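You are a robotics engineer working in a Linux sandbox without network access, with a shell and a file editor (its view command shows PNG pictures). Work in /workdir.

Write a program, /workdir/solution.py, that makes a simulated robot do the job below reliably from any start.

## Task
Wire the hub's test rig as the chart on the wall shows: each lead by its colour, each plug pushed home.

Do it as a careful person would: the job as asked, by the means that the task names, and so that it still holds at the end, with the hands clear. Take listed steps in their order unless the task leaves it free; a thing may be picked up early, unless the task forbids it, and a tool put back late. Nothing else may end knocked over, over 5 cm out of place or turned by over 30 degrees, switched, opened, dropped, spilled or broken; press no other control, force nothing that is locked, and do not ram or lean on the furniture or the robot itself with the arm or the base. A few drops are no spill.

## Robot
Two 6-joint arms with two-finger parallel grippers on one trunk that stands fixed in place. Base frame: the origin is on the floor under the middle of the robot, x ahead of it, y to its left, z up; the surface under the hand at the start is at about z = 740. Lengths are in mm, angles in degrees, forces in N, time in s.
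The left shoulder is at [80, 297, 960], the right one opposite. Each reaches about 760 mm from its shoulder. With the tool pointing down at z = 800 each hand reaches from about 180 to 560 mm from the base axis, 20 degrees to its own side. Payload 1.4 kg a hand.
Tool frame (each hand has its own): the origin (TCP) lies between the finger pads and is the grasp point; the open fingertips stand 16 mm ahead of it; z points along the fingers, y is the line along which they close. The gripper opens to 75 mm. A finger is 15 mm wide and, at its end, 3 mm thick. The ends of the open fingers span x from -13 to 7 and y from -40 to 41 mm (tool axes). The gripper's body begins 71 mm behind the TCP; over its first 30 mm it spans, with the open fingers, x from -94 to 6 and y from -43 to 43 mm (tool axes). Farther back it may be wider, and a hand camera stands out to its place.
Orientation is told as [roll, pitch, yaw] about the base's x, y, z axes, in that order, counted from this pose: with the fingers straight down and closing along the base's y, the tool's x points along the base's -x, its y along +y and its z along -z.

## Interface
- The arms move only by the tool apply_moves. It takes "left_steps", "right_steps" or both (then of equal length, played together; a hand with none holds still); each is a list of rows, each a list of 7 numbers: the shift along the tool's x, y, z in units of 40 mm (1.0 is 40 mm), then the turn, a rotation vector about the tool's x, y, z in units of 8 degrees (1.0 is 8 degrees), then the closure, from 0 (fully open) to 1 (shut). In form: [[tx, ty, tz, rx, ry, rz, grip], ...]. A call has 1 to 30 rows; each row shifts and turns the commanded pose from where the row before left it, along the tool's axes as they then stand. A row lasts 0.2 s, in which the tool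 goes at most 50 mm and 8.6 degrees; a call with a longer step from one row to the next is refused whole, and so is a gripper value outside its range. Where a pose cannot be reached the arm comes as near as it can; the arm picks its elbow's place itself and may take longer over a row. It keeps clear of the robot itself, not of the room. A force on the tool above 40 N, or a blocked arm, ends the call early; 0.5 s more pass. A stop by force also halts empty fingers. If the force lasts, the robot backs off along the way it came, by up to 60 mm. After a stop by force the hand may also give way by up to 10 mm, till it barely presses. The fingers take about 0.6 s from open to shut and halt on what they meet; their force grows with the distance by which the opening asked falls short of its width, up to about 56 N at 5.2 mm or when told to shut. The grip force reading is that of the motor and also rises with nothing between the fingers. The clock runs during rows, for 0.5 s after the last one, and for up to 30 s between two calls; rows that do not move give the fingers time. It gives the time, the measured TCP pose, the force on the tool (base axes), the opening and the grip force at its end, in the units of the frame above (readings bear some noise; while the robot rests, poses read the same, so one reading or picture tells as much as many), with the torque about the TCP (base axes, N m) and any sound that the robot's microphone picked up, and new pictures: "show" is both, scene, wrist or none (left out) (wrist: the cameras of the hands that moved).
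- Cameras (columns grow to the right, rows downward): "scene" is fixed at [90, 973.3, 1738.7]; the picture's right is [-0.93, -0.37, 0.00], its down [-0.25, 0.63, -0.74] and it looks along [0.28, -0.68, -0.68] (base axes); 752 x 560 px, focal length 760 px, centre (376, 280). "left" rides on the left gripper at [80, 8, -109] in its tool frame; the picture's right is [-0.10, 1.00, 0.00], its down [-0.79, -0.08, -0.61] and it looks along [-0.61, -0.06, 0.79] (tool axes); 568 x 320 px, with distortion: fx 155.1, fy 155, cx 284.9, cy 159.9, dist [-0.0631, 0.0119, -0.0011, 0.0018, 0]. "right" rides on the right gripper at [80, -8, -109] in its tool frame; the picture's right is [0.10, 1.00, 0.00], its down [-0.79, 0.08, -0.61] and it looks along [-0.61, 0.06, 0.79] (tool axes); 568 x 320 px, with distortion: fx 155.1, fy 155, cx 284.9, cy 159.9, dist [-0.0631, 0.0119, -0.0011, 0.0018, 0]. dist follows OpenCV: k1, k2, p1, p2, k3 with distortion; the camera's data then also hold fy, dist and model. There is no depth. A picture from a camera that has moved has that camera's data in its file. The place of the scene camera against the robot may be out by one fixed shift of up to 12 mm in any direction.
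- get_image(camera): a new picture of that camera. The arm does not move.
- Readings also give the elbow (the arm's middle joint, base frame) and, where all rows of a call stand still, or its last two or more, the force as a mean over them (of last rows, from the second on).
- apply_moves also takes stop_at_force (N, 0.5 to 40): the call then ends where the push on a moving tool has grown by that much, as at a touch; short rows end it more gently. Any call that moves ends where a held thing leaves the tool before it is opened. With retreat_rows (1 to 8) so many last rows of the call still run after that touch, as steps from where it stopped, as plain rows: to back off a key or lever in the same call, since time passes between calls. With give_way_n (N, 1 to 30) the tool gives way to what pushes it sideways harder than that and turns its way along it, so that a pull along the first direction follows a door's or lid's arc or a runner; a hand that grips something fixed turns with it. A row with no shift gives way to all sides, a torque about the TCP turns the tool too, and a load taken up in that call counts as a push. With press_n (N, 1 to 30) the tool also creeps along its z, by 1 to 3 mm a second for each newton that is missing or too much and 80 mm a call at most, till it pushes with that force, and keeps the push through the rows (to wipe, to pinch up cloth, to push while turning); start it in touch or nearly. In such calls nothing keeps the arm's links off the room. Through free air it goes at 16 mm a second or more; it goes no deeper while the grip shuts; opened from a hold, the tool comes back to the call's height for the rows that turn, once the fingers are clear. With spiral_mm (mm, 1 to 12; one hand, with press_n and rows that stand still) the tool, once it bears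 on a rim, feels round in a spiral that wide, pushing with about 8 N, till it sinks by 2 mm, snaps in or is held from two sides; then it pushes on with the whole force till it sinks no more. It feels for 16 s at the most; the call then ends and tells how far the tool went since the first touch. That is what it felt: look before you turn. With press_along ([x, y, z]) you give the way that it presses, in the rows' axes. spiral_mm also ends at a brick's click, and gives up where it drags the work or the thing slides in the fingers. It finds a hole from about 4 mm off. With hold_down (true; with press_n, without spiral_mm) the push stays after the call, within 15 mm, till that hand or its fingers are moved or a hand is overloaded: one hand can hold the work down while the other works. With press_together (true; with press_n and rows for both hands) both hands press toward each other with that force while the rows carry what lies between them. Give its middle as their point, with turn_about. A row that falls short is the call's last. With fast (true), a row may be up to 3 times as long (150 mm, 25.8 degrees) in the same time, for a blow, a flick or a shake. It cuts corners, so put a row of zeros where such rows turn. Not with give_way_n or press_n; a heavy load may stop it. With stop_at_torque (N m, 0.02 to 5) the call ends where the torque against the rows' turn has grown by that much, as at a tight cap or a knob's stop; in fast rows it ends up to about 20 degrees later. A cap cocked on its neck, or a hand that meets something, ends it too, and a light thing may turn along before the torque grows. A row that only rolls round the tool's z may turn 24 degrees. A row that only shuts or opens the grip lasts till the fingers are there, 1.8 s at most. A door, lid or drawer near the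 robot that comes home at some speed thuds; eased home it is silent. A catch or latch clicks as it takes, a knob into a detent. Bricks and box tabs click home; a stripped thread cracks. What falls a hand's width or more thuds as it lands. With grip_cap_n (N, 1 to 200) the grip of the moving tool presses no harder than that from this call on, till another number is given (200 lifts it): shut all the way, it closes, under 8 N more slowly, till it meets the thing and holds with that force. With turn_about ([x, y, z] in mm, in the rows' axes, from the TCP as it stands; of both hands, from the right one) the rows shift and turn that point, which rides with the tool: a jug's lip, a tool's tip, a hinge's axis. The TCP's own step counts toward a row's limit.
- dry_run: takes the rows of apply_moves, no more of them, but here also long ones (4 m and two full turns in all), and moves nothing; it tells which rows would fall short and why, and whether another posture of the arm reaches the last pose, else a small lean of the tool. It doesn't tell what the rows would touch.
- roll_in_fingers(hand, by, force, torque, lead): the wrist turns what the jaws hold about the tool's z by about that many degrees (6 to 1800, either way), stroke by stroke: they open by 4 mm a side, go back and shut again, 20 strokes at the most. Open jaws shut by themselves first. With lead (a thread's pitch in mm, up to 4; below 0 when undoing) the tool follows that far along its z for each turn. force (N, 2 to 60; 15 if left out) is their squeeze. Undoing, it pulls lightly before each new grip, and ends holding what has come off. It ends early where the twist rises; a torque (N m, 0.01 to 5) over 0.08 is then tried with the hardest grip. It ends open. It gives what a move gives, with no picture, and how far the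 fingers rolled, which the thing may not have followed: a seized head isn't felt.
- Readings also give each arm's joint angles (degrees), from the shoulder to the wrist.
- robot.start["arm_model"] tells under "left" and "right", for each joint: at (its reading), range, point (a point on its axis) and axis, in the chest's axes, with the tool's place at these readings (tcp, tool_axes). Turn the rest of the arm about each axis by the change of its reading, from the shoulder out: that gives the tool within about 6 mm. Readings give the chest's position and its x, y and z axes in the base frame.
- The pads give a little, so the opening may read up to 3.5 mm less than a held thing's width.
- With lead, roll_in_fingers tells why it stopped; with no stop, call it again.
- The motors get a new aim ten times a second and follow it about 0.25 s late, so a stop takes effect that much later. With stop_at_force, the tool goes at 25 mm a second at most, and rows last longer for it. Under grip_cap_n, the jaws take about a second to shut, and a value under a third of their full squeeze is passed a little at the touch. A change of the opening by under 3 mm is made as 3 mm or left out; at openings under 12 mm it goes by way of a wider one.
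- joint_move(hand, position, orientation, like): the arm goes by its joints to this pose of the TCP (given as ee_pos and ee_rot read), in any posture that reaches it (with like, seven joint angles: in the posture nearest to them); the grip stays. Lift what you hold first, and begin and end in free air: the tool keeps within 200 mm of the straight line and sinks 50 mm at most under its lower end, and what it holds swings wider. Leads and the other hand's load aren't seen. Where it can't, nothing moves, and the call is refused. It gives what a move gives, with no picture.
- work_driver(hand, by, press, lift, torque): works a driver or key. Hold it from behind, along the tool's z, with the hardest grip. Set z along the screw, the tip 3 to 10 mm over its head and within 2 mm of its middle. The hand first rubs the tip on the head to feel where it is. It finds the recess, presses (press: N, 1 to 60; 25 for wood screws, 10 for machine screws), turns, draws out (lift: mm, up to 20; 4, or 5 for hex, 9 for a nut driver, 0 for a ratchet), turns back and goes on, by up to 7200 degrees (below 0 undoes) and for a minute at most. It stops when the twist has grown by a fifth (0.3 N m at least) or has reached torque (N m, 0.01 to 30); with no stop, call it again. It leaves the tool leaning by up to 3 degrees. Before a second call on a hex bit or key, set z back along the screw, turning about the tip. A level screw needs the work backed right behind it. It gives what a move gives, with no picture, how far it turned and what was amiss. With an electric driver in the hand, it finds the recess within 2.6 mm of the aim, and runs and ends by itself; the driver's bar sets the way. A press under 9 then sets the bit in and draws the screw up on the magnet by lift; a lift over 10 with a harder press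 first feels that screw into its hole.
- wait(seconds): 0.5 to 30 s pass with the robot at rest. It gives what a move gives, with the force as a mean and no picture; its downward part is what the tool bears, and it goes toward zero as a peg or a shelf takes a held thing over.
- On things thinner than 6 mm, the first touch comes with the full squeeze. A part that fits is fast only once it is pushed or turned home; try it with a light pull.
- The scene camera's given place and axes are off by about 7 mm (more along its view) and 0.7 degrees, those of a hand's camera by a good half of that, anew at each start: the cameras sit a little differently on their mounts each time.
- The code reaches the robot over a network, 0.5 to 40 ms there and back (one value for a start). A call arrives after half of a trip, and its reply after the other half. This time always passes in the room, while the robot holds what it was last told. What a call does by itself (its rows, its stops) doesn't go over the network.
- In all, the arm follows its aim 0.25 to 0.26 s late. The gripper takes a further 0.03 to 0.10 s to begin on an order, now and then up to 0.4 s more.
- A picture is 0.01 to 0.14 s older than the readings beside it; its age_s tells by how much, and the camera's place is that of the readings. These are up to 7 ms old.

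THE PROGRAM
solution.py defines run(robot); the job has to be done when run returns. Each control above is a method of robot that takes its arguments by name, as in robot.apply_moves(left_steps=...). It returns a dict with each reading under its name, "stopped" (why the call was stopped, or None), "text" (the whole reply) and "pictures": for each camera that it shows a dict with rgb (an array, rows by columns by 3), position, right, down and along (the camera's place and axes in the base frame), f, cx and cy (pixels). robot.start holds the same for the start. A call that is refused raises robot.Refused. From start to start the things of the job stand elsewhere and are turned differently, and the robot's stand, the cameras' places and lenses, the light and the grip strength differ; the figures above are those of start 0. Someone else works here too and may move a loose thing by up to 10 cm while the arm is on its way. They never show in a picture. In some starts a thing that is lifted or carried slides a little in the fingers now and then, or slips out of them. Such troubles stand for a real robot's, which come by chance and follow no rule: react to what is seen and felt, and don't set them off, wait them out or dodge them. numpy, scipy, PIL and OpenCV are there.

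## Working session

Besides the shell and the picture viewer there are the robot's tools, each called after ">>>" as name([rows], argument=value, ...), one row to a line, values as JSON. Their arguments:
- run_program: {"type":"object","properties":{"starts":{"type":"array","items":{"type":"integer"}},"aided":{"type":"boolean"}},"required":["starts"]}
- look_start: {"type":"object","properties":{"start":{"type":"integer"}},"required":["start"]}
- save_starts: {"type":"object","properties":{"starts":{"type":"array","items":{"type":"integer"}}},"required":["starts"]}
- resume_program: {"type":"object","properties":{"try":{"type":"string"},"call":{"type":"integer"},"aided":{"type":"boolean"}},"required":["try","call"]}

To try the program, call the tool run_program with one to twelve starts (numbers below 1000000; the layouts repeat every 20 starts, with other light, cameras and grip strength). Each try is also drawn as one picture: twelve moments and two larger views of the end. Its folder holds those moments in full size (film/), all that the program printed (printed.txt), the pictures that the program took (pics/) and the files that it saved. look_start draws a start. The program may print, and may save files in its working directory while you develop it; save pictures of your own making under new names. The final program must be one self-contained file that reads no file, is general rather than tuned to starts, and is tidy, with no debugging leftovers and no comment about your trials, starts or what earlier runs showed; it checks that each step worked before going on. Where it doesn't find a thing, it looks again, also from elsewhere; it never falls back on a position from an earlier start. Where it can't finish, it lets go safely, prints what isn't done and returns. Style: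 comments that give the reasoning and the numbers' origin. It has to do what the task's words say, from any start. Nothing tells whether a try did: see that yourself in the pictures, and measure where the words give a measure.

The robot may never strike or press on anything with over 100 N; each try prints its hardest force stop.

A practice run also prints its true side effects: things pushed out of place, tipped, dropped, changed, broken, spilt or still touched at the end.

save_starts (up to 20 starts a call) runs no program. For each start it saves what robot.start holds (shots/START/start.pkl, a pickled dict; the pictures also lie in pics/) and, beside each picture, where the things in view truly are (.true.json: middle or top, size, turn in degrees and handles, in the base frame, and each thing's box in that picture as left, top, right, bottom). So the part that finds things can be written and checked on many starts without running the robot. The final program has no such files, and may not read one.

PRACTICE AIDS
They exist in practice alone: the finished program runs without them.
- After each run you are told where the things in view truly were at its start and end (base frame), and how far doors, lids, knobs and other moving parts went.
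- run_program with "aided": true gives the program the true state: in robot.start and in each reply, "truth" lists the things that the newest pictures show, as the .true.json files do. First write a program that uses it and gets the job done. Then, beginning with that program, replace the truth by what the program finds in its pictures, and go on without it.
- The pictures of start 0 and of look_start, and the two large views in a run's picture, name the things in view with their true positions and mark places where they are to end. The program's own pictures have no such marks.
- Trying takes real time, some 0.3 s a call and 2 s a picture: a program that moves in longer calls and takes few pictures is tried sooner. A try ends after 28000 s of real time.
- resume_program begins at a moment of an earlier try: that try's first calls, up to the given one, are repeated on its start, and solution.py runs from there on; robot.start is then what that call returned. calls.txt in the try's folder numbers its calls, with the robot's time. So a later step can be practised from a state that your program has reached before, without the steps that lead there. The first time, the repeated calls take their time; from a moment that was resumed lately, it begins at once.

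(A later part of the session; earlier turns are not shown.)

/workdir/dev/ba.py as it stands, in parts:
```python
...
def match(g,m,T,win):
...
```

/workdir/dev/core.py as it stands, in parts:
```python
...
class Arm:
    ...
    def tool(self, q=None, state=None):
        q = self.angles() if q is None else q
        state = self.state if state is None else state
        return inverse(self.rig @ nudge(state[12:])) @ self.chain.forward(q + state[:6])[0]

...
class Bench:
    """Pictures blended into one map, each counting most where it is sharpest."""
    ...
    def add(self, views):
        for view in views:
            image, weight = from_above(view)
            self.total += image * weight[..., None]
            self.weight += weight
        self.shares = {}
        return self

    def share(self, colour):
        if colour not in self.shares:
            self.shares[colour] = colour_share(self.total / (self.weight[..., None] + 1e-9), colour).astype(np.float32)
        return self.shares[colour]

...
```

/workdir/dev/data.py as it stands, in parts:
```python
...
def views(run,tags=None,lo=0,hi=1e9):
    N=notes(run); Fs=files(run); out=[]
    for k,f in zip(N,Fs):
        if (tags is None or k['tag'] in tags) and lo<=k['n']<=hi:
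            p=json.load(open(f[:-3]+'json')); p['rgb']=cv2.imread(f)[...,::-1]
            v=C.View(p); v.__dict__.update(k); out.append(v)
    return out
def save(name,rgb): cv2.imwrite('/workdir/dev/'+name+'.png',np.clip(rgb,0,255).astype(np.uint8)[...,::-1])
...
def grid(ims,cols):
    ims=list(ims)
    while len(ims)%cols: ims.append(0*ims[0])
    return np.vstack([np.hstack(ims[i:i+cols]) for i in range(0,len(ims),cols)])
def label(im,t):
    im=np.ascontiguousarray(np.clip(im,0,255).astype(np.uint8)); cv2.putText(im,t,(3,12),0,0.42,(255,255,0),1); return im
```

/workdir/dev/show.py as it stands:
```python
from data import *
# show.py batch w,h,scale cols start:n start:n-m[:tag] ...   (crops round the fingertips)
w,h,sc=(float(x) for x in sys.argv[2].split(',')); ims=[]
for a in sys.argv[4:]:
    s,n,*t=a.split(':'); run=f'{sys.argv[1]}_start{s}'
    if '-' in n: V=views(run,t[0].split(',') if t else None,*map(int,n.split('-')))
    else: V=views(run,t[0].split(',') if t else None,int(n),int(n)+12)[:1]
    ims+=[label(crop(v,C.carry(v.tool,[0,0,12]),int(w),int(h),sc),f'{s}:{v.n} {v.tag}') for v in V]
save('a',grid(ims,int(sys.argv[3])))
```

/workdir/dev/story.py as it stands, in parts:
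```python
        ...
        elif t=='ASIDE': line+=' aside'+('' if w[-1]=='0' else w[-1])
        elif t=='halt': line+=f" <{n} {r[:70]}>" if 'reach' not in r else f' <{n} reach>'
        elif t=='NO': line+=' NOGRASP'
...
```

```bash
cd /workdir/dev && sed -i 's/{r\[:70\]}/{r[r.find("hand)")+6:][:22]}/' story.py && python story.py 018 4 5 6 7 9 11 13 16 | awk '/==/{print;next}{printf "%s ; ", $0} /CAP/{print ""}'
```

```text
== 4
38 hub4 (-132,-578,-14) R g14.7 tpP! DONE@59 ; 67 tB (-160,-622,-42) R g11.2 tp tpP! DONE@97 ; 103 hub3 (-29,-568,-15) R[-45/25] c1.4 g0.0 ; 113 hub3 (-27,-558,-14) R[-62/25] c2.0 g0.7 ; 123 hub3 (-26,-558,-15) R[-45/25] c3.0 g0.7 ; 133 hub3 (-26,-556,-14) R[-62/25] c3.3 g0.0 ; 143 hub3 (-24,-549,-7) R[-45/25] c4.7 g1.0 ; 153 hub3 (-23,-549,-6) R[-62/25] c4.9 g0.0 ; 173 tD (-34,-605,-8) R g11.2 t tp tpP! DONE@206 ; 217 tA (-86,-407,3) R g11.2 tpP! DONE@232 ; 241 hub2 (-88,-363,48) R g14.7 tpP! DONE@257 ; 265 hub1 (-16,-486,-5) R g14.7 t t tpP! DONE@312 ; 324 tC (-12,-527,-18) R[-45/40] c1.5 g0.0 ; 334 tC (-15,-534,-26) R[-62/25] c2.1 g0.0 ; 344 tC (-13,-531,-23) R[-45/40] c3.1 g0.0 | 381 NOTFOUND red ; 385 supply5V (-96,-288,-6) L g8.4 t tpP! DONE@402 ; 421 hub5V (-99,-341,-57) L g8.8 tpP! DONE@428 ; 446 supply12V (-108,-16,2) L g8.4 tpP! DONE@455 ; 472 pc12V (-126,12,73) L g8.8 tpP! DONE@480 ; 494 pcUSB (-100,-204,-11) L g14.7 t tpP! DONE@509 ; 530 hubHOST (-116,-239,-40) L g0.3 ; 544 hubHOST (-149,-206,-58) L[-45/25] c1.4 g1.4 ; 556 hubHOST (-115,-241,-46) L c1.7 HIGH ; 576 hubHOST (-107,-251,-48) L[-62/25] c2.0 g0.0 ; 595 hubHOST (-125,-232,-45) L c3.0 g0.0 ; 606 hubHOST (-118,-268,-62) L[-45/25] c2.8 g0.0 ; 626 pcLAN (-154,-128,-5) L[-62/25] c1.6 g0.0 ; 646 pcLAN (-153,-127,-4) L c1.7 HIGH ; 656 networkLAN (-152,-127,-6) L g12.6 tpP! DONE@677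 ; 678 pcLAN (-140,-157,-75) L g12.6 tpP! DONE@701 | 711 GONE hub 4 | 711 GONE hub 2PP | 721 AGAIN tester B False 11.20PP | 731 AGAIN tester D False 11.20PP | 742 AGAIN supply 5 V False 8.40 | 748 AGAIN computer USB False 24.80 ; 757 hub4 (-11,-429,27) R HIGH ; 767 hub4 (-11,-429,26) R[-62/25] c1.6 g0.0 ; 777 hub4 (-11,-428,28) R c1.7 HIGH CAP ; 
== 5
38 hub4 (-64,-568,-16) R g14.8 tpP! DONE@58 ; 60 tB (-75,-610,-42) R g11.2 tp tp tpP! DONE@95 ; 98 hub3 (-68,-641,-4) R g14.8 tpP! DONE@119 ; 121 tD (-80,-672,-62) R g11.2 tpP! DONE@145 ; 144 tA (-79,-425,23) R g11.2 tpP! DONE@176 ; 176 hub2 (-90,-382,43) R g14.8 tpP! DONE@201 ; 211 hub1 (-32,-478,-4) R HIGH ; 221 hub1 (-32,-477,-3) R[-45/25] c1.3 g0.5 ; 233 hub1 (-37,-475,-4) L[-62/25] c1.6 g0.3 ; 244 hub1 (-36,-476,1) R c2.1 g14.8 t FAIL(g14.8) aside | 311 NOTFOUND red ; 315 supply5V (-98,-288,-1) L g8.3 tpP! DONE@352 ; 337 hub5V (-96,-344,-58) L g8.3 tpP! DONE@378 ; 362 supply12V (-178,-70,17) L g8.6 t tpP! DONE@410 ; 398 pc12V (-197,-33,97) L g8.3 tpP! DONE@440 ; 423 pcUSB (-43,-211,-27) L HIGH ; 453 hubHOST (-51,-250,-25) L g11.2 tpP! DONE@498 ; 476 pcUSB (-30,-202,13) L[-45/25] c1.3 g0.3 ; 494 pcUSB (-30,-200,14) L[-62/25] c1.6 g0.0 ; 504 pcUSB (-29,-202,15) L HIGH ; 522 pcUSB (-15,-216,-173) NOGRASP ; 526 networkLAN (-53,-101,136) NOGRASP | 543 GONE hub 4 | 543 GONE hub 2 | 549 AGAIN hub 3 False 25.00 | 557 AGAIN tester D False 0.00PP | 568 AGAIN hub 5 V False 8.30PP | 578 AGAIN supply 5 V False 8.60 ; 583 hub4 (-26,-453,-34) R[-45/25] c2.5 g0.0 ; 595 hub4 (-22,-440,-15) R[-62/25] c2.3 HIGH ; 605 hub4 (-22,-452,-18) R[-62/25] c3.9 HIGH ; 615 hub4 (-21,-458,-19) R g14.8 t tpP! DONE@674 ; 654 hub2 (-20,-385,162) NOGRASP ; 676 tC (-35,-519,-7) R g11.2 t tpP! DONE@739 ; 708 hub1 (-82,-409,91) L[-13/25r] c1.6 HIGH ; 718 hub1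 (-84,-408,93) L[-45/25r] c2.5 HIGH ; 728 hub1 (-82,-409,88) L[-62/25r] c3.1 HIGH ; 738 hub1 (-85,-408,95) L[-13/25r] c3.1 HIGH | 780 NOTFOUND red CAP | 797 GONE tester A ; 
== 6
38 hub4 (-133,-560,15) R g14.8 tpP! DONE@58 ; 61 tB (-123,-607,-58) R g11.2 tpP! DONE@83 ; 83 hub3 (-134,-643,4) R g14.8 tpP! DONE@112 ; 111 tD (-149,-662,-76) R g11.2 tpP! DONE@141 ; 137 tA (-97,-403,26) R g11.2 tp tp tpP! DONE@182 ; 178 hub2 (-115,-364,57) R g14.8 tpP! DONE@208 ; 203 tC (-19,-502,6) R g11.2 tpP! DONE@231 ; 226 hub1 (-16,-458,15) R[-45/25] c1.4 g0.0 ; 238 hub1 (-15,-455,19) R[-62/25] c1.8 g0.4 | 275 NOTFOUND red ; 279 hub5V (-48,-259,-6) L g8.6 tpP! DONE@305 ; 311 supply5V (-35,-213,2) L g8.6 tpP! DONE@327 ; 334 supply12V (-82,-23,-5) L g8.5 tpP! DONE@352 ; 358 pc12V (-91,11,66) L g8.6 tpP! DONE@378 ; 389 hubHOST (-174,-253,4) R[-13/25] c1.0 g1.6 ; 406 pcUSB (-109,-191,-1) L g14.8 tpP! DONE@429 ; 432 hubHOST (-111,-282,-45) R g11.2 t t FAIL(g11.2) aside ; 468 hubHOST (-87,-345,-31) R g11.2 tpP! DONE@495 ; 493 networkLAN (-103,-106,-8) L HIGH ; 503 networkLAN (-102,-104,-6) L c1.5 g12.8 tpP! DONE@532 ; 526 pcLAN (-108,-147,-66) L HIGH ; 536 pcLAN (-102,-145,-72) L[-45/25] c1.3 g2.0 ; 546 pcLAN (-102,-145,-70) L c1.7 g12.8 tp tpP! DONE@590 | 590 GONE tester APP | 602 AGAIN tester D False 11.20 ; 610 tA (-16,-553,-22) R[-62/25] c1.6 g0.0 ; 620 tA (-16,-553,-22) R[-45/40] c1.8 HIGH ; 630 tA (-20,-550,-15) R g11.2 t tpP! DONE@673 | 689 NOTFOUND redPP | 717 AGAIN supply 5 V False 8.60PP | 727 AGAIN hub 5 V False 8.30 | 759 NOTFOUND redP <785  the force on the tool>P | 787 AGAIN tester B False 11.20P <796  the arm was blocked; >P | 798 AGAIN tester D False 11.20PP | 809 AGAIN supply 5 V False 8.60 CAP ; 
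== 7
38 hub4 (-138,-554,20) R g14.8 tpP! DONE@58 ; 60 tB (-96,-614,-37) R g11.2 tpP! DONE@81 ; 83 hub3 (-107,-671,-59) R g14.9 tpP! DONE@106 ; 109 tD (-157,-655,-81) R g11.2 tpP! DONE@135 ; 132 tA (-107,-403,-6) R g11.2 tp tpP! DONE@165 ; 161 hub2 (-101,-358,48) R g14.8 <175  the held thing left t> t FAIL(g0.0) ; 185 hub2 (-10,-377,27) R[-45/25] c1.3 g0.0 ; 195 hub2 (-11,-375,30) R[-62/25] c1.6 g0.0 ; 205 hub2 (-10,-377,29) R[-45/25] c2.8 g0.7 | 244 NOTFOUND green ; 249 hub1 (-30,-472,-23) R[-45/25] c2.0 g0.0 ; 271 hub1 (-31,-474,-26) R[-62/25] c1.9 HIGH ; 281 hub1 (-31,-474,-25) R[-62/25] c3.2 HIGH ; 291 hub1 (-31,-474,-26) R[-45/25] c3.6 HIGH ; 301 hub1 (-30,-474,-25) R[-62/25] c4.7 g0.0 ; 311 hub1 (-30,-473,-26) R[-45/25] c5.1 HIGH ; 321 hub1 (-30,-473,-25) R[-62/25] c6.1 HIGH ; 331 supply5V (-112,-289,-29) R g8.6 tpP! DONE@353 ; 355 hub5V (-109,-363,-60) R g8.3 tpP! DONE@377 ; 378 supply12V (-145,-32,28) L g8.3 tp <399  the force on the tool>P! DONE@407 ; 411 pc12V (-188,-33,94) L[-13/25r] c1.0 g8.6 aside ; 424 pc12V (-104,-63,52) L g8.4 tpP! DONE@456 ; 456 hubHOST (-148,-228,-159) R[-13/25r] c1.2 HIGH ; 467 pcUSB (-91,-218,24) L HIGH ; 483 pcUSB (-195,-286,-144) L[-45/25r] c1.4 g2.6 aside ; 497 pcUSB (-62,-198,66) L c0.5 g0.0 ; 510 pcUSB (-39,-180,57) L[-45/40] c1.6 g0.0 ; 528 hubHOST (-77,-164,89) R HIGH ; 540 pcUSB (-69,-216,62) L[-62/25] c1.9 HIGH ; 550 networkLAN (-154,-158,167) L[-13/25r] c1.0 g2.5 ; 590 pcLAN (-84,-168,-6) L c0.6 HIGH | 630 NOTFOUND orangeP <656  the force on the tool>P | 658 AGAIN supply 5 V False 8.60PP | 668 AGAIN hub 5 V False 8.40 | 699 NOTFOUND green ; 704 hub1 (-30,-473,-25) R[-62/25] c1.6 g0.0 ; 730 tC (-45,-510,-23) R g11.2 t tp tpP! DONE@819 CAP | 787 GONE tester A ; 
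== 9
38 hub4 (-95,-542,12) R g14.9 tpP! DONE@57 ; 61 tB (-86,-588,-40) R g11.2 tpP! DONE@82 ; 85 hub3 (-136,-629,15) R g14.9 tpP! DONE@105 ; 107 tD (-134,-665,-73) R g11.2 t tpP! DONE@134 ; 134 tA (-53,-424,-20) R g11.2 t t t t t t t FAIL(g11.2) aside ; 249 tA (-73,-534,-12) R g11.2 t FAIL(g11.2) aside ; 285 hub2 (-43,-388,25) R g14.9 t FAIL(g14.9) aside ; 312 hub2 (-82,-389,8) R g14.9 tpP! DONE@322 ; 345 tA (-72,-544,-33) R g11.2 t t tp <389  the held thing left t>P FAIL(g0.0) | 422 NOTFOUND green ; 437 hub1 (-72,-469,2) R g14.9 t tpP! DONE@440 ; 474 tC (-79,-505,0) R HIGH ; 484 tC (-77,-505,0) R[-45/25] c1.5 g0.0 ; 494 tC (-81,-510,-4) R c1.7 g11.2 t FAIL(g11.2) aside ; 523 tC (-33,-629,-35) R g11.2 tpP! DONE@511 ; 546 supply5V (-109,-292,14) L g8.4 tpP! DONE@542 ; 573 hub5V (-103,-353,-58) L g8.7 tpP! DONE@567 ; 596 supply12V (-83,-36,36) L g8.4 tpP! DONE@592 ; 620 pc12V (-113,-8,70) L g8.7 tpP! DONE@617 ; 643 hubHOST (-81,-241,5) R HIGH ; 686 pcUSB (-86,-238,-109) L[-45/25r] c1.9 HIGH ; 699 pcUSB (-73,-210,-3) L g14.9 tpP! DONE@706 ; 752 hubHOST (-1,-654,-179) NOGRASP ; 757 networkLAN (-95,-126,-23) L c1.2 g13.3 t FAIL(g12.7) aside ; 788 pcLAN (-44,-31,18) L c2.3 HIGH ; 798 pcLAN (-41,-33,17) L[-45/25] c2.4 HIGH CAP | 821 GONE hub 3 ; 
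== 11
38 hub4 (-52,-551,2) R g14.7 tpP! DONE@60 ; 64 tB (-51,-595,-31) R g11.0 tpP! DONE@83 ; 87 hub3 (-75,-675,-14) R g14.7 tpP! DONE@107 ; 110 tD (-98,-694,-72) R g11.0 tpP! DONE@134 ; 134 tA (-120,-395,22) R g11.0 tpP! DONE@161 ; 163 hub2 (-153,-379,74) R g14.7 tpP! DONE@199 ; 192 tC (-48,-431,44) R g11.0 t FAIL(g11.0) aside ; 215 hub1 (-68,-563,7) R g12.5 ; 229 hub1 (-44,-453,38) R c1.8 g7.5 aside-55 ; 252 tC (-71,-573,-12) R g6.1 aside55 ; 269 hub1 (-121,-410,103) R[-13/10r] c1.1 g7.5 aside-55 ; 292 tC (-81,-375,100) R[-13/10r] c1.2 HIGH ; 312 tC (-96,-384,102) R[-45/25r] c1.6 g0.0 ; 322 supply5V (-60,-281,-12) L g8.3 tpP! DONE@374 ; 345 hub5V (-66,-330,-41) L g8.2 tpP! DONE@397 ; 382 supply12V (-110,-46,25) L g8.3 tpP! DONE@433 ; 413 pc12V (-152,-75,112) L[-13/25r] c1.0 g8.6 aside ; 426 pc12V (-66,-94,86) L[-13/25] c1.1 g8.6 aside ; 439 pc12V (-78,-84,74) L g8.5 tp t tp tp tp tpP <497  the arm was blocked; >P FAIL(g8.5) aside ; 506 pc12V (-52,-78,50) L g8.5 t tp tpP <542  the force on the tool>P FAIL(g8.5) aside ; 551 pc12V (-90,-50,63) L g8.5 tp tp tp tp tp tp tp FAIL(g8.5) aside ; 626 pc12V (-86,-51,58) L g8.5 t tp tpP <662  the force on the tool>P FAIL(g8.5) aside ; 671 hubHOST (-71,-219,5) R g11.0 t t tpP! DONE@734 ; 711 pcUSB (-76,-172,34) L HIGH ; 721 pcUSB (-71,-175,38) L c1.8 HIGH ; 731 pcUSB (-65,-176,43) L[-45/25] c1.6 g0.0 ; 751 pcUSB (-40,-531,154) NOGRASP ; 755 networkLAN (-100,-101,65) L[-45/25] c1.3 g1.8 ; 775 pcLAN (-100,-100,67) L[-45/25] c1.3 g1.6 CAP | 798 GONE supply 5 V ; 
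== 13
38 hub4 (-48,-566,-12) R g14.9 tpP! DONE@58 ; 60 tB (-57,-608,-36) R g11.3 tpP! DONE@81 ; 82 hub3 (-134,-638,8) R g14.9 tpP! DONE@104 ; 102 tD (-138,-673,-77) R g11.3 tp tpP! DONE@136 ; 131 tA (-43,-398,26) R g11.0 t t t t t t t FAIL(g11.0) aside ; 251 hub2 (-61,-363,36) R g14.9 tpP! DONE@260 ; 287 tA (-79,-531,-20) R g11.3 t tpP! DONE@299 ; 318 hub1 (-41,-467,7) R HIGH ; 328 hub1 (-41,-467,7) R[-45/25] c1.3 g1.2 ; 338 hub1 (-41,-465,6) R c1.5 HIGH ; 348 hub1 (-42,-464,6) R[-62/25] c1.6 g0.0 ; 358 tC (-46,-505,-5) R g11.0 t FAIL(g11.0) aside ; 399 tC (-47,-612,-27) R c0.6 g11.3 tpP! DONE@408 ; 430 hub1 (-17,-447,15) R[-45/25] c2.0 HIGH ; 441 supply5V (-133,-297,-2) L g8.4 tpP! DONE@451 ; 463 hub5V (-136,-355,-74) L g8.6 tpP! DONE@475 ; 485 supply12V (-144,-30,35) L g8.6 tpP! DONE@502 ; 516 pc12V (-181,-15,80) L g8.6 tpP! DONE@533 ; 543 hubHOST (-122,-228,-25) L g11.3 t tp t t tp tp t FAIL(g11.0) aside ; 639 pcUSB (-59,-154,-6) L c2.4 HIGH ; 650 pcUSB (-55,-153,-4) L[-45/25] c1.9 g2.4 aside ; 683 hubHOST (-97,-320,-43) L HIGH ; 725 pcUSB (-104,-319,-46) L g11.3 ; 735 hubHOST (-104,-320,-46) L[-45/25] c1.3 HIGH ; 747 pcUSB (-106,-318,-46) L[-45/25] c1.3 g0.0 ; 757 networkLAN (-70,-88,12) L c1.0 g12.7 tpP! DONE@777 ; 780 pcLAN (-65,-113,24) L c0.9 HIGH ; 790 pcLAN (-64,-117,21) L[-45/25] c1.8 HIGH ; 800 pcLAN (-65,-121,18) L c1.8 HIGH CAP | 823 GONE tester A ; 
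== 16
38 hub4 (-106,-562,13) R g14.8 tpP! DONE@58 ; 61 tB (-99,-610,-48) R g11.0 tpP! DONE@81 ; 83 hub3 (-40,-677,-20) R g14.8 tpP! DONE@104 ; 105 tD (-69,-688,-64) R g11.0 tpP! DONE@129 ; 127 tA (-124,-410,-11) R g11.0 t tpP! DONE@158 ; 154 hub2 (-118,-365,61) R g14.8 tpP! DONE@188 ; 194 tC (-121,-509,22) R g11.2 tpP! DONE@219 ; 218 hub1 (-132,-466,42) R g14.8 tpPP! DONE@246 ; 244 supply5V (-42,-309,-16) R g8.5 tpP! DONE@276 ; 276 hub5V (-50,-355,-35) R g8.5 tpP! DONE@298 ; 299 supply12V (-177,-77,1) L[-13/25] c1.0 g8.2 aside ; 314 supply12V (-87,-124,10) L g8.5 tpP! DONE@338 ; 340 pc12V (-174,-20,90) L[-13/25r] c1.0 g8.5 aside ; 353 pc12V (-106,-66,62) L g8.5 tpP! DONE@383 ; 392 pcUSB (-38,-547,175) NOGRASP ; 397 networkLAN (-182,-175,-5) L[-13/25] c1.0 g13.0 aside ; 412 networkLAN (-90,-132,-20) L g12.8 tpP! DONE@444 ; 439 pcLAN (-177,-197,-97) L g12.8 tpP! DONE@473PP | 485 AGAIN tester D False 11.00PP | 495 AGAIN tester C False 11.00PP | 505 AGAIN supply 5 V False 8.50 ; 524 pcUSB (-112,-202,24) L c0.9 HIGH ; 555 pcUSB (-8,-304,174) NOGRASPPP | 583 AGAIN tester D False 11.00PP | 593 AGAIN supply 5 V False 8.50PP | 603 AGAIN hub 5 V False 8.50 ; 641 pcUSB (-79,-498,-171) R[-45/40r] c1.8 g0.0 ; 658 hubHOST (-114,-204,53) R HIGH ; 680 hubHOST (-114,-204,53) R c1.8 g11.2 tpP! DONE@764 ; 705 pcUSB (-126,-179,55) L g14.8 t tpP! DONE@798P <756  the arm was blocked; >P | 758 AGAIN tester D False 11.00PP | 768 AGAIN supply 5 V False 8.50P <777  the force on the tool>P | 779 AGAIN hub 5 V False 8.50 ; 
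```

```bash
cd /workdir/dev && grep halt ../runs/018_start2/out.txt | head -12 | cut -c1-330; sed -n 15,26p ../runs/018_start2/calls.txt; grep halt ../runs/018_start1/out.txt | head -1| cut -c1-330
```

```text
18 halt left (left hand out of reach, approached as far as the arm can: row 2 (row 2: joint 4 at its end (1 is at the shoulder); short by 10.0 mm and 0.0 degrees))
24 halt right (right hand out of reach, approached as far as the arm can: row 3 (row 3: the arm would meet the other arm; short by 39.0 mm and 7.0 degrees))
35 halt right (right hand out of reach, approached as far as the arm can: row 4 (row 4: the arm would meet the other arm; short by 31.0 mm and 1.0 degrees) the right forearm leant on something, up to 7 N)
141 halt right (right hand out of reach, approached as far as the arm can: row 1 (row 1: the arm would meet the other arm; short by 4.0 mm and 0.0 degrees) the right forearm leant on something, up to 5 N)
268 halt right (heard: snap stopped in row 7 (right hand): the force on the tool passed its limit at 40 N (the readings are from after the stop); the commanded pose is now the measured one)
273 halt right (right hand out of reach, approached as far as the arm can: row 1 (row 1: the arm would meet the other arm; short by 19.0 mm and 0.0 degrees))
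282 halt right (right hand out of reach, approached as far as the arm can: row 8 (row 8: the arm would meet the other arm; short by 7.0 mm and 7.0 degrees))
285 halt right (right hand out of reach, approached as far as the arm can: row 1 (row 1: the arm would meet the other arm; short by 5.0 mm and 2.0 degrees))
288 halt right (right hand out of reach, approached as far as the arm can: row 1 (row 1: the arm would meet the other arm; short by 7.0 mm and 5.0 degrees))
291 halt right (right hand out of reach, approached as far as the arm can: row 1 (row 1: the arm would meet the other arm; short by 8.0 mm and 4.0 degrees))
294 halt right (right hand out of reach, approached as far as the arm can: row 3 (row 3: the arm would meet the other arm; short by 12.0 mm and 3.0 degrees))
297 halt right (right hand out of reach, approached as far as the arm can: row 1 (row 1: the arm would meet the other arm; short by 9.0 mm and 3.0 degrees))
15 16.3 s get_image
16 17.8 s apply_moves
17 17.8 s get_image
18 19.4 s apply_moves
19 20.2 s joint_move
20 21.9 s apply_moves
21 22.0 s get_image
22 23.4 s apply_moves
23 23.4 s get_image
24 24.7 s apply_moves
25 25.4 s joint_move
26 25.5 s get_image
187 halt right (right hand out of reach, approached as far as the arm can: row 1 (row 1: the arm can't take that pose from this posture; short by 0.0 mm and 3.0 degrees))
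```

```bash
cd /workdir/dev && ls ../runs/018_start16/film | tail -4; cat > full.py <<'E'
from data import *
# full.py batch scale cols start:n[:tag] ... : whole hand pictures, upright
sc=float(sys.argv[2]); ims=[]
for a in sys.argv[4:]:
    s,n,*t=a.split(':'); run=f'{sys.argv[1]}_start{s}'
    if '-' in n: V=views(run,t[0].split(',') if t else None,*map(int,n.split('-')))
    else: V=views(run,t[0].split(',') if t else None,int(n),int(n)+30)[:1]
    ims+=[label(cv2.resize(np.clip(v.rgb*150/np.percentile(v.grey,80),0,255)[::-1,::-1][70:,70:-70],None,fx=sc,fy=sc,interpolation=cv2.INTER_CUBIC),f'{s}:{v.n} {v.tag}') for v in V]
save('a',grid(ims,int(sys.argv[3])))
E
python full.py 018 1.0 4 1:178 1:182 1:184 1:186 5:209 5:213 5:215 5:217 13:316 13:322 13:324 13:330 3:285 3:291 3:293 3:301
```

```text
08_510s.png
09_636s.png
10_752s.png
11_862s.png
```

View /workdir/dev/a.png

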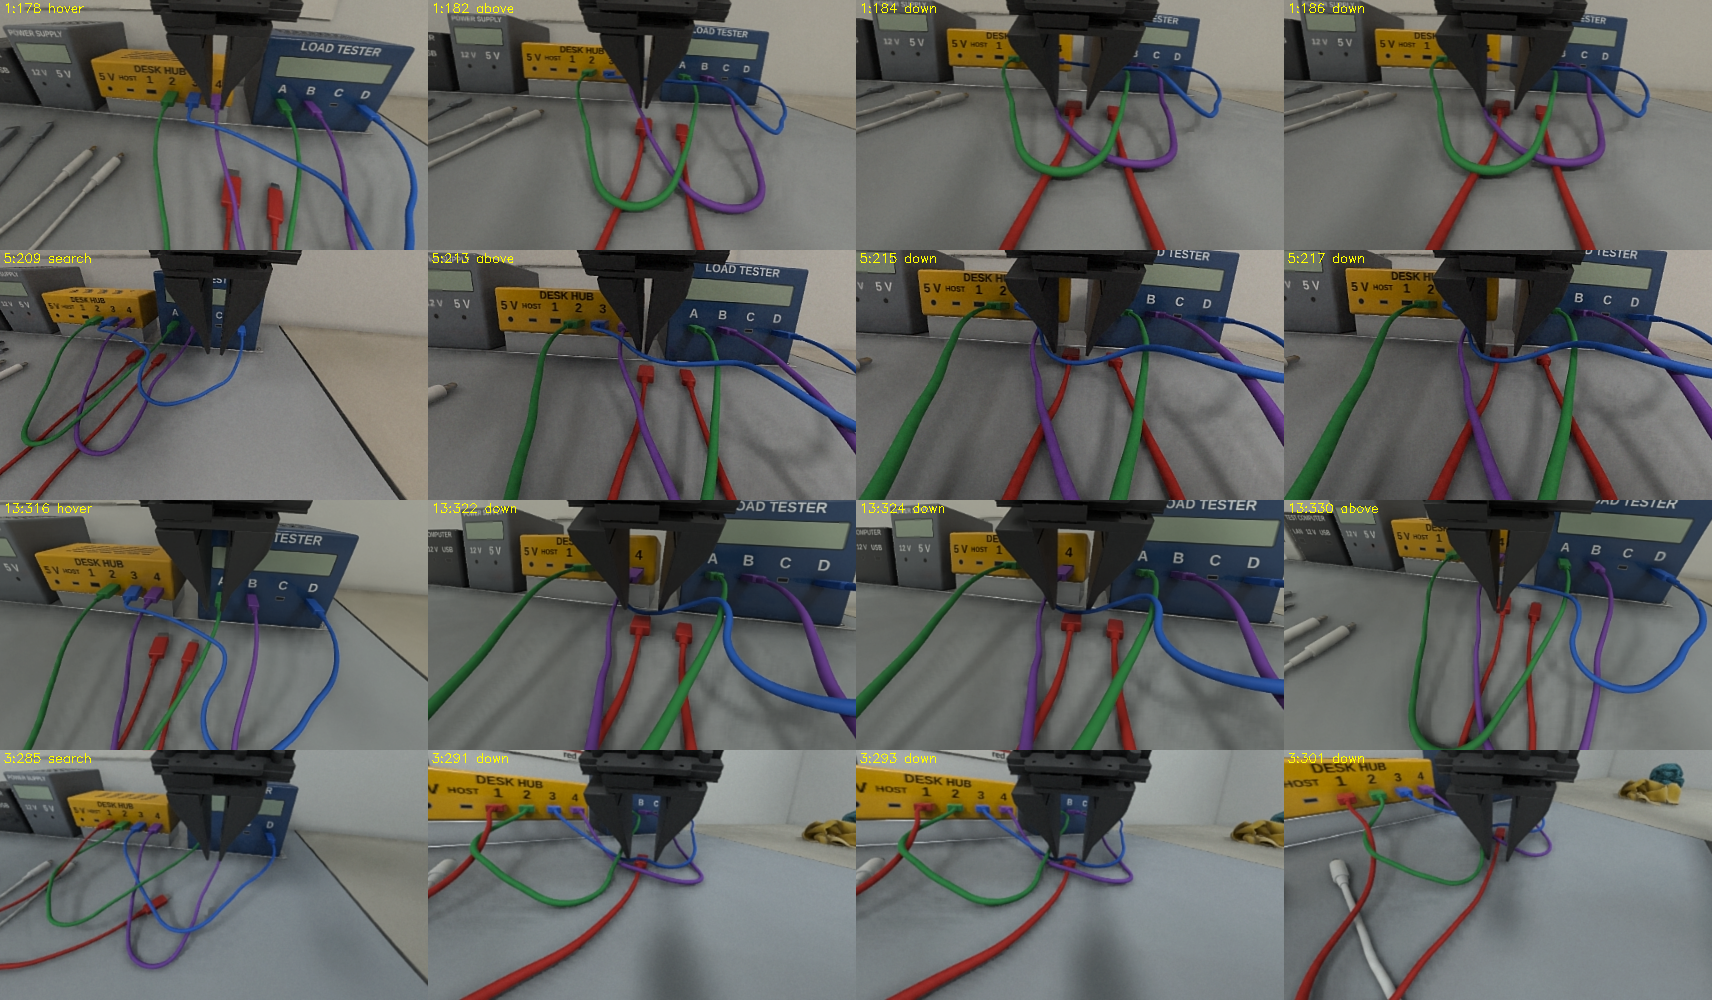

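```bash
cd /workdir/dev && python full.py 018 1.0 4 0:233 0:249 0:254 0:283 5:242 5:250 5:254 5:275 9:132 9:146 9:200 9:247 11:190 11:200 11:204 11:213
```

```text
(no output)
```

View /workdir/dev/a.png

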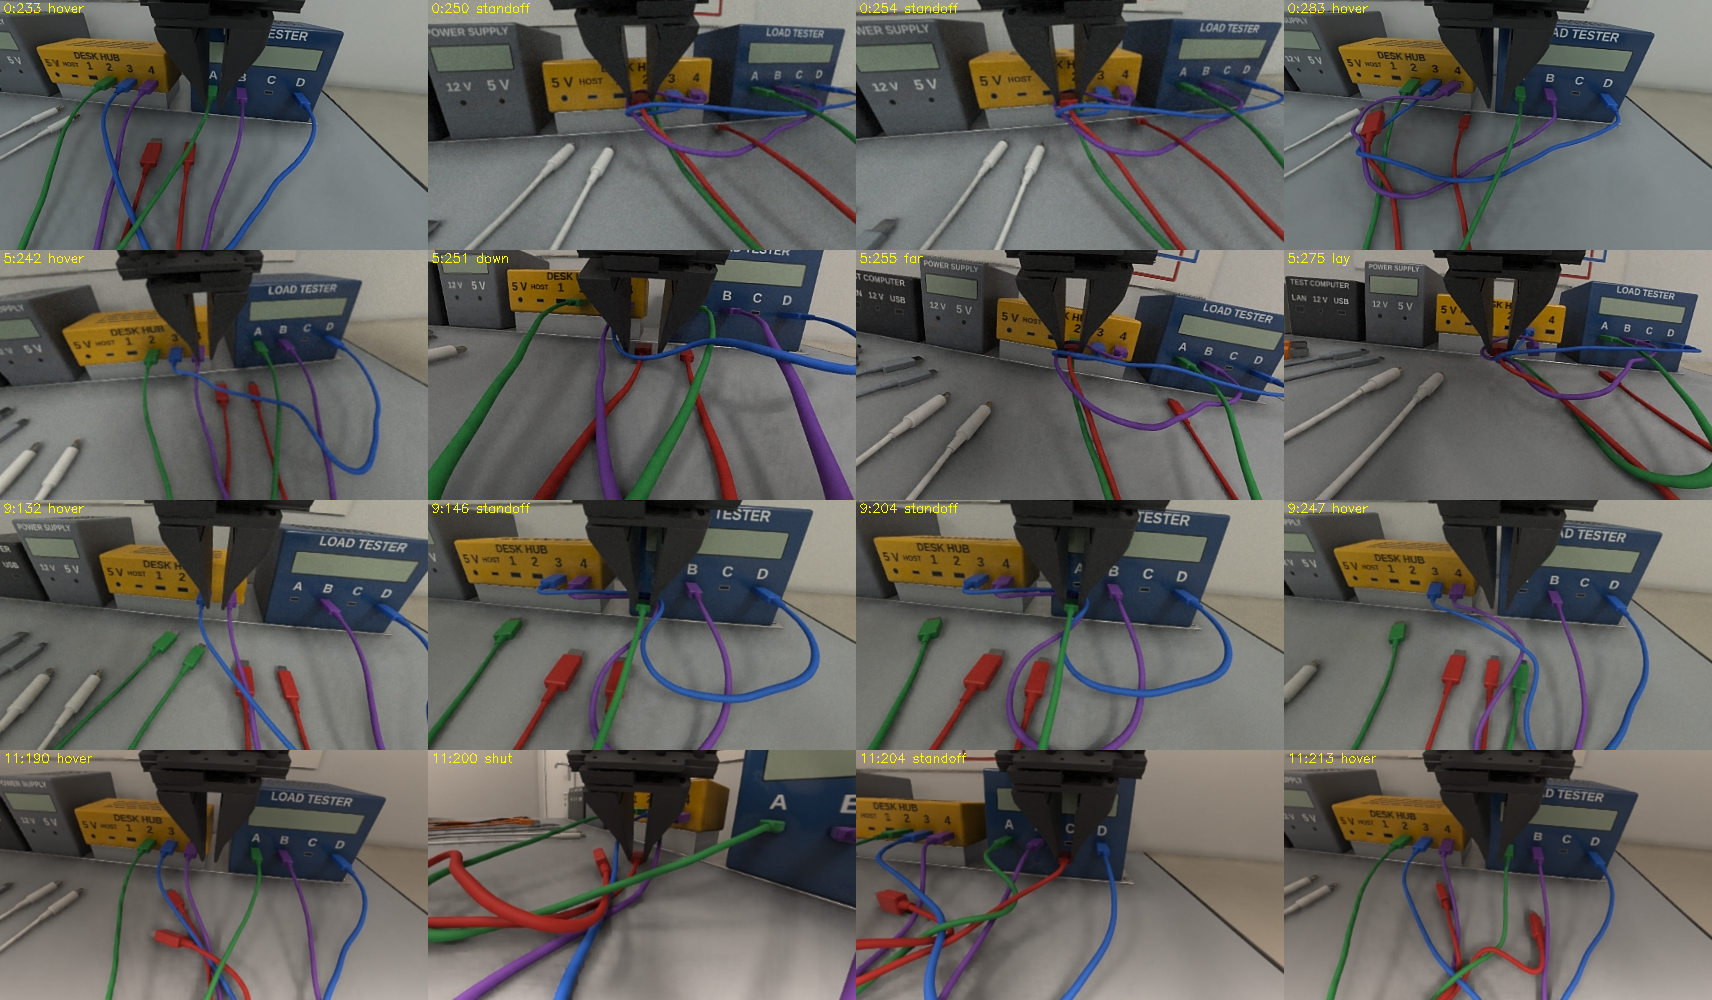

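```bash
cd /workdir/dev && cat > gm.py <<'E'
from data import *
# gm.py batch colour cols start:n ... : the map of the hover views that end at call n, and one colour's share
ims=[]
for a in sys.argv[4:]:
    s,n=a.split(':'); n=int(n); V=views(f'{sys.argv[1]}_start{s}',['hover','search'],n-3,n)
    B=C.Bench().add(V); m=B.total/(B.weight[...,None]+1e-9); im=np.clip(np.exp(m)*140,0,255).astype(np.uint8)
    c=int(np.clip(50-np.mean([v.tool[1,3] for v in V]),120,795-120))
    if sys.argv[2]!='-':
        sh=np.repeat((B.share(sys.argv[2])*255).astype(np.uint8)[...,None],3,2); ims.append(label(np.vstack([im[:200,c-120:c+120],sh[:200,c-120:c+120]]),a))
    else: ims.append(label(im[:220,c-120:c+120],a))
save('a',grid(ims,int(sys.argv[3])))
E
python gm.py 018 grey 7 1:331 1:350 1:491 2:847 4:530 4:494 5:423 6:389 7:456 9:643 13:543 16:392 16:524 0:502; cp a.png b.png; python show.py 018 90,70,2.6 7 4:111:shut 4:121:shut 4:131:shut 5:229:shut 6:234:shut 7:193:shut 0:293:shut 11:441:shut 11:447:standoff 11:452:probe 11:496:push 11:512:standoff 11:557:standoff 11:565:probe; grep -h INSPECT ../runs/018_start*/out.txt | python -c "
import sys,re,numpy as np,collections
D=collections.defaultdict(list)
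for l in sys.stdin:
    m=re.match(r'\d+ INSPECT (.*?) \[(.*?)\] \[(.*?)\]',l); e=sorted(map(float,m[2].split()))[-2:]; D[m[1]].append([np.mean(e) if e else np.nan]+list(map(float,m[3].split())))
for k,v in sorted(D.items()):
    v=np.array(v); print(k,len(v),'empty',np.sort(v[:,0])[[0,len(v)//2,-4,-3,-2,-1]].round(2),'x',np.sort(v[:,1])[[0,1,2,len(v)//2,-1]].round(1),'yaw',np.sort(abs(v[:,6]))[[len(v)//2,-2,-1]].round(1))
"
```

```text
computer 12 V 21 empty [-0.26 -0.2  -0.16 -0.13  0.22  0.79] x [-4.3  0.5  2.7  3.3  5.4] yaw [0.9 2.  2.8]
computer LAN 14 empty [-0.08 -0.04 -0.02 -0.02 -0.02 -0.  ] x [-1.6 -1.5 -0.8 -0.6 -0.1] yaw [0.4 3.9 4.1]
computer USB 13 empty [0.03 0.08 0.11 0.11 0.12 0.12] x [-3.6 -3.2 -2.  -1.4 -0.7] yaw [ 1.6 11.8 13.8]
hub 1 9 empty [0.34 0.38 0.39 0.4  0.42 0.43] x [-1.4 -0.8 -0.5 -0.4 -0.1] yaw [0.5 2.2 2.5]
hub 2 18 empty [0.24 0.38 0.41 0.97 0.98 0.98] x [-7.3 -1.1 -0.9 -0.1  0.8] yaw [0.8 2.5 3.2]
hub 3 22 empty [0.36 0.48 0.53 0.54 0.55 0.98] x [-2.7 -2.6 -2.6 -0.3  0.8] yaw [1.1 8.8 9.6]
hub 4 23 empty [0.3  0.42 0.5  0.98 0.98 0.98] x [-5.8 -4.  -3.2 -1.4  1.4] yaw [ 0.8  6.1 12.2]
hub 5 V 23 empty [-0.18 -0.06  0.02  0.02  0.02  0.03] x [-3.7 -3.1 -2.9 -1.9  0.1] yaw [1.3 2.7 2.8]
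hub HOST 8 empty [0.1  0.24 0.24 0.28 0.31 0.32] x [-0.9 -0.4 -0.4 -0.   0.6] yaw [1.  1.6 2.7]
network LAN 16 empty [0.26 0.49 0.52 0.52 0.54 0.55] x [-1.3 -0.2 -0.2 -0.   0.2] yaw [1.  2.8 3.1]
supply 12 V 24 empty [0.45 0.47 0.48 0.48 0.52 0.54] x [-0.6 -0.2 -0.1  0.4  1.3] yaw [1.3 5.7 6.4]
supply 5 V 23 empty [-0.22 -0.18 -0.15 -0.15 -0.12  0.92] x [-6.4 -4.8 -4.2 -2.7 -1.4] yaw [1.  4.2 4.7]
tester A 23 empty [-0.04  0.03  0.78  0.8   0.87  0.89] x [-4.  -3.6 -2.9 -1.1 -0.1] yaw [0.4 1.6 2.3]
tester B 24 empty [-0.06 -0.04 -0.03 -0.03 -0.02 -0.02] x [-3.4 -2.8 -2.7 -1.1 -0.2] yaw [ 0.7  7.1 11.6]
tester C 14 empty [-0.06 -0.03 -0.02 -0.02 -0.02 -0.01] x [-2.2 -2.1 -2.  -1.3 -0.4] yaw [0.4 0.7 2.8]
tester D 24 empty [-0.04 -0.01  0.03  0.04  0.04  0.06] x [-3.8 -3.5 -3.5 -2.8 -1.8] yaw [0.6 6.2 6.4]
```

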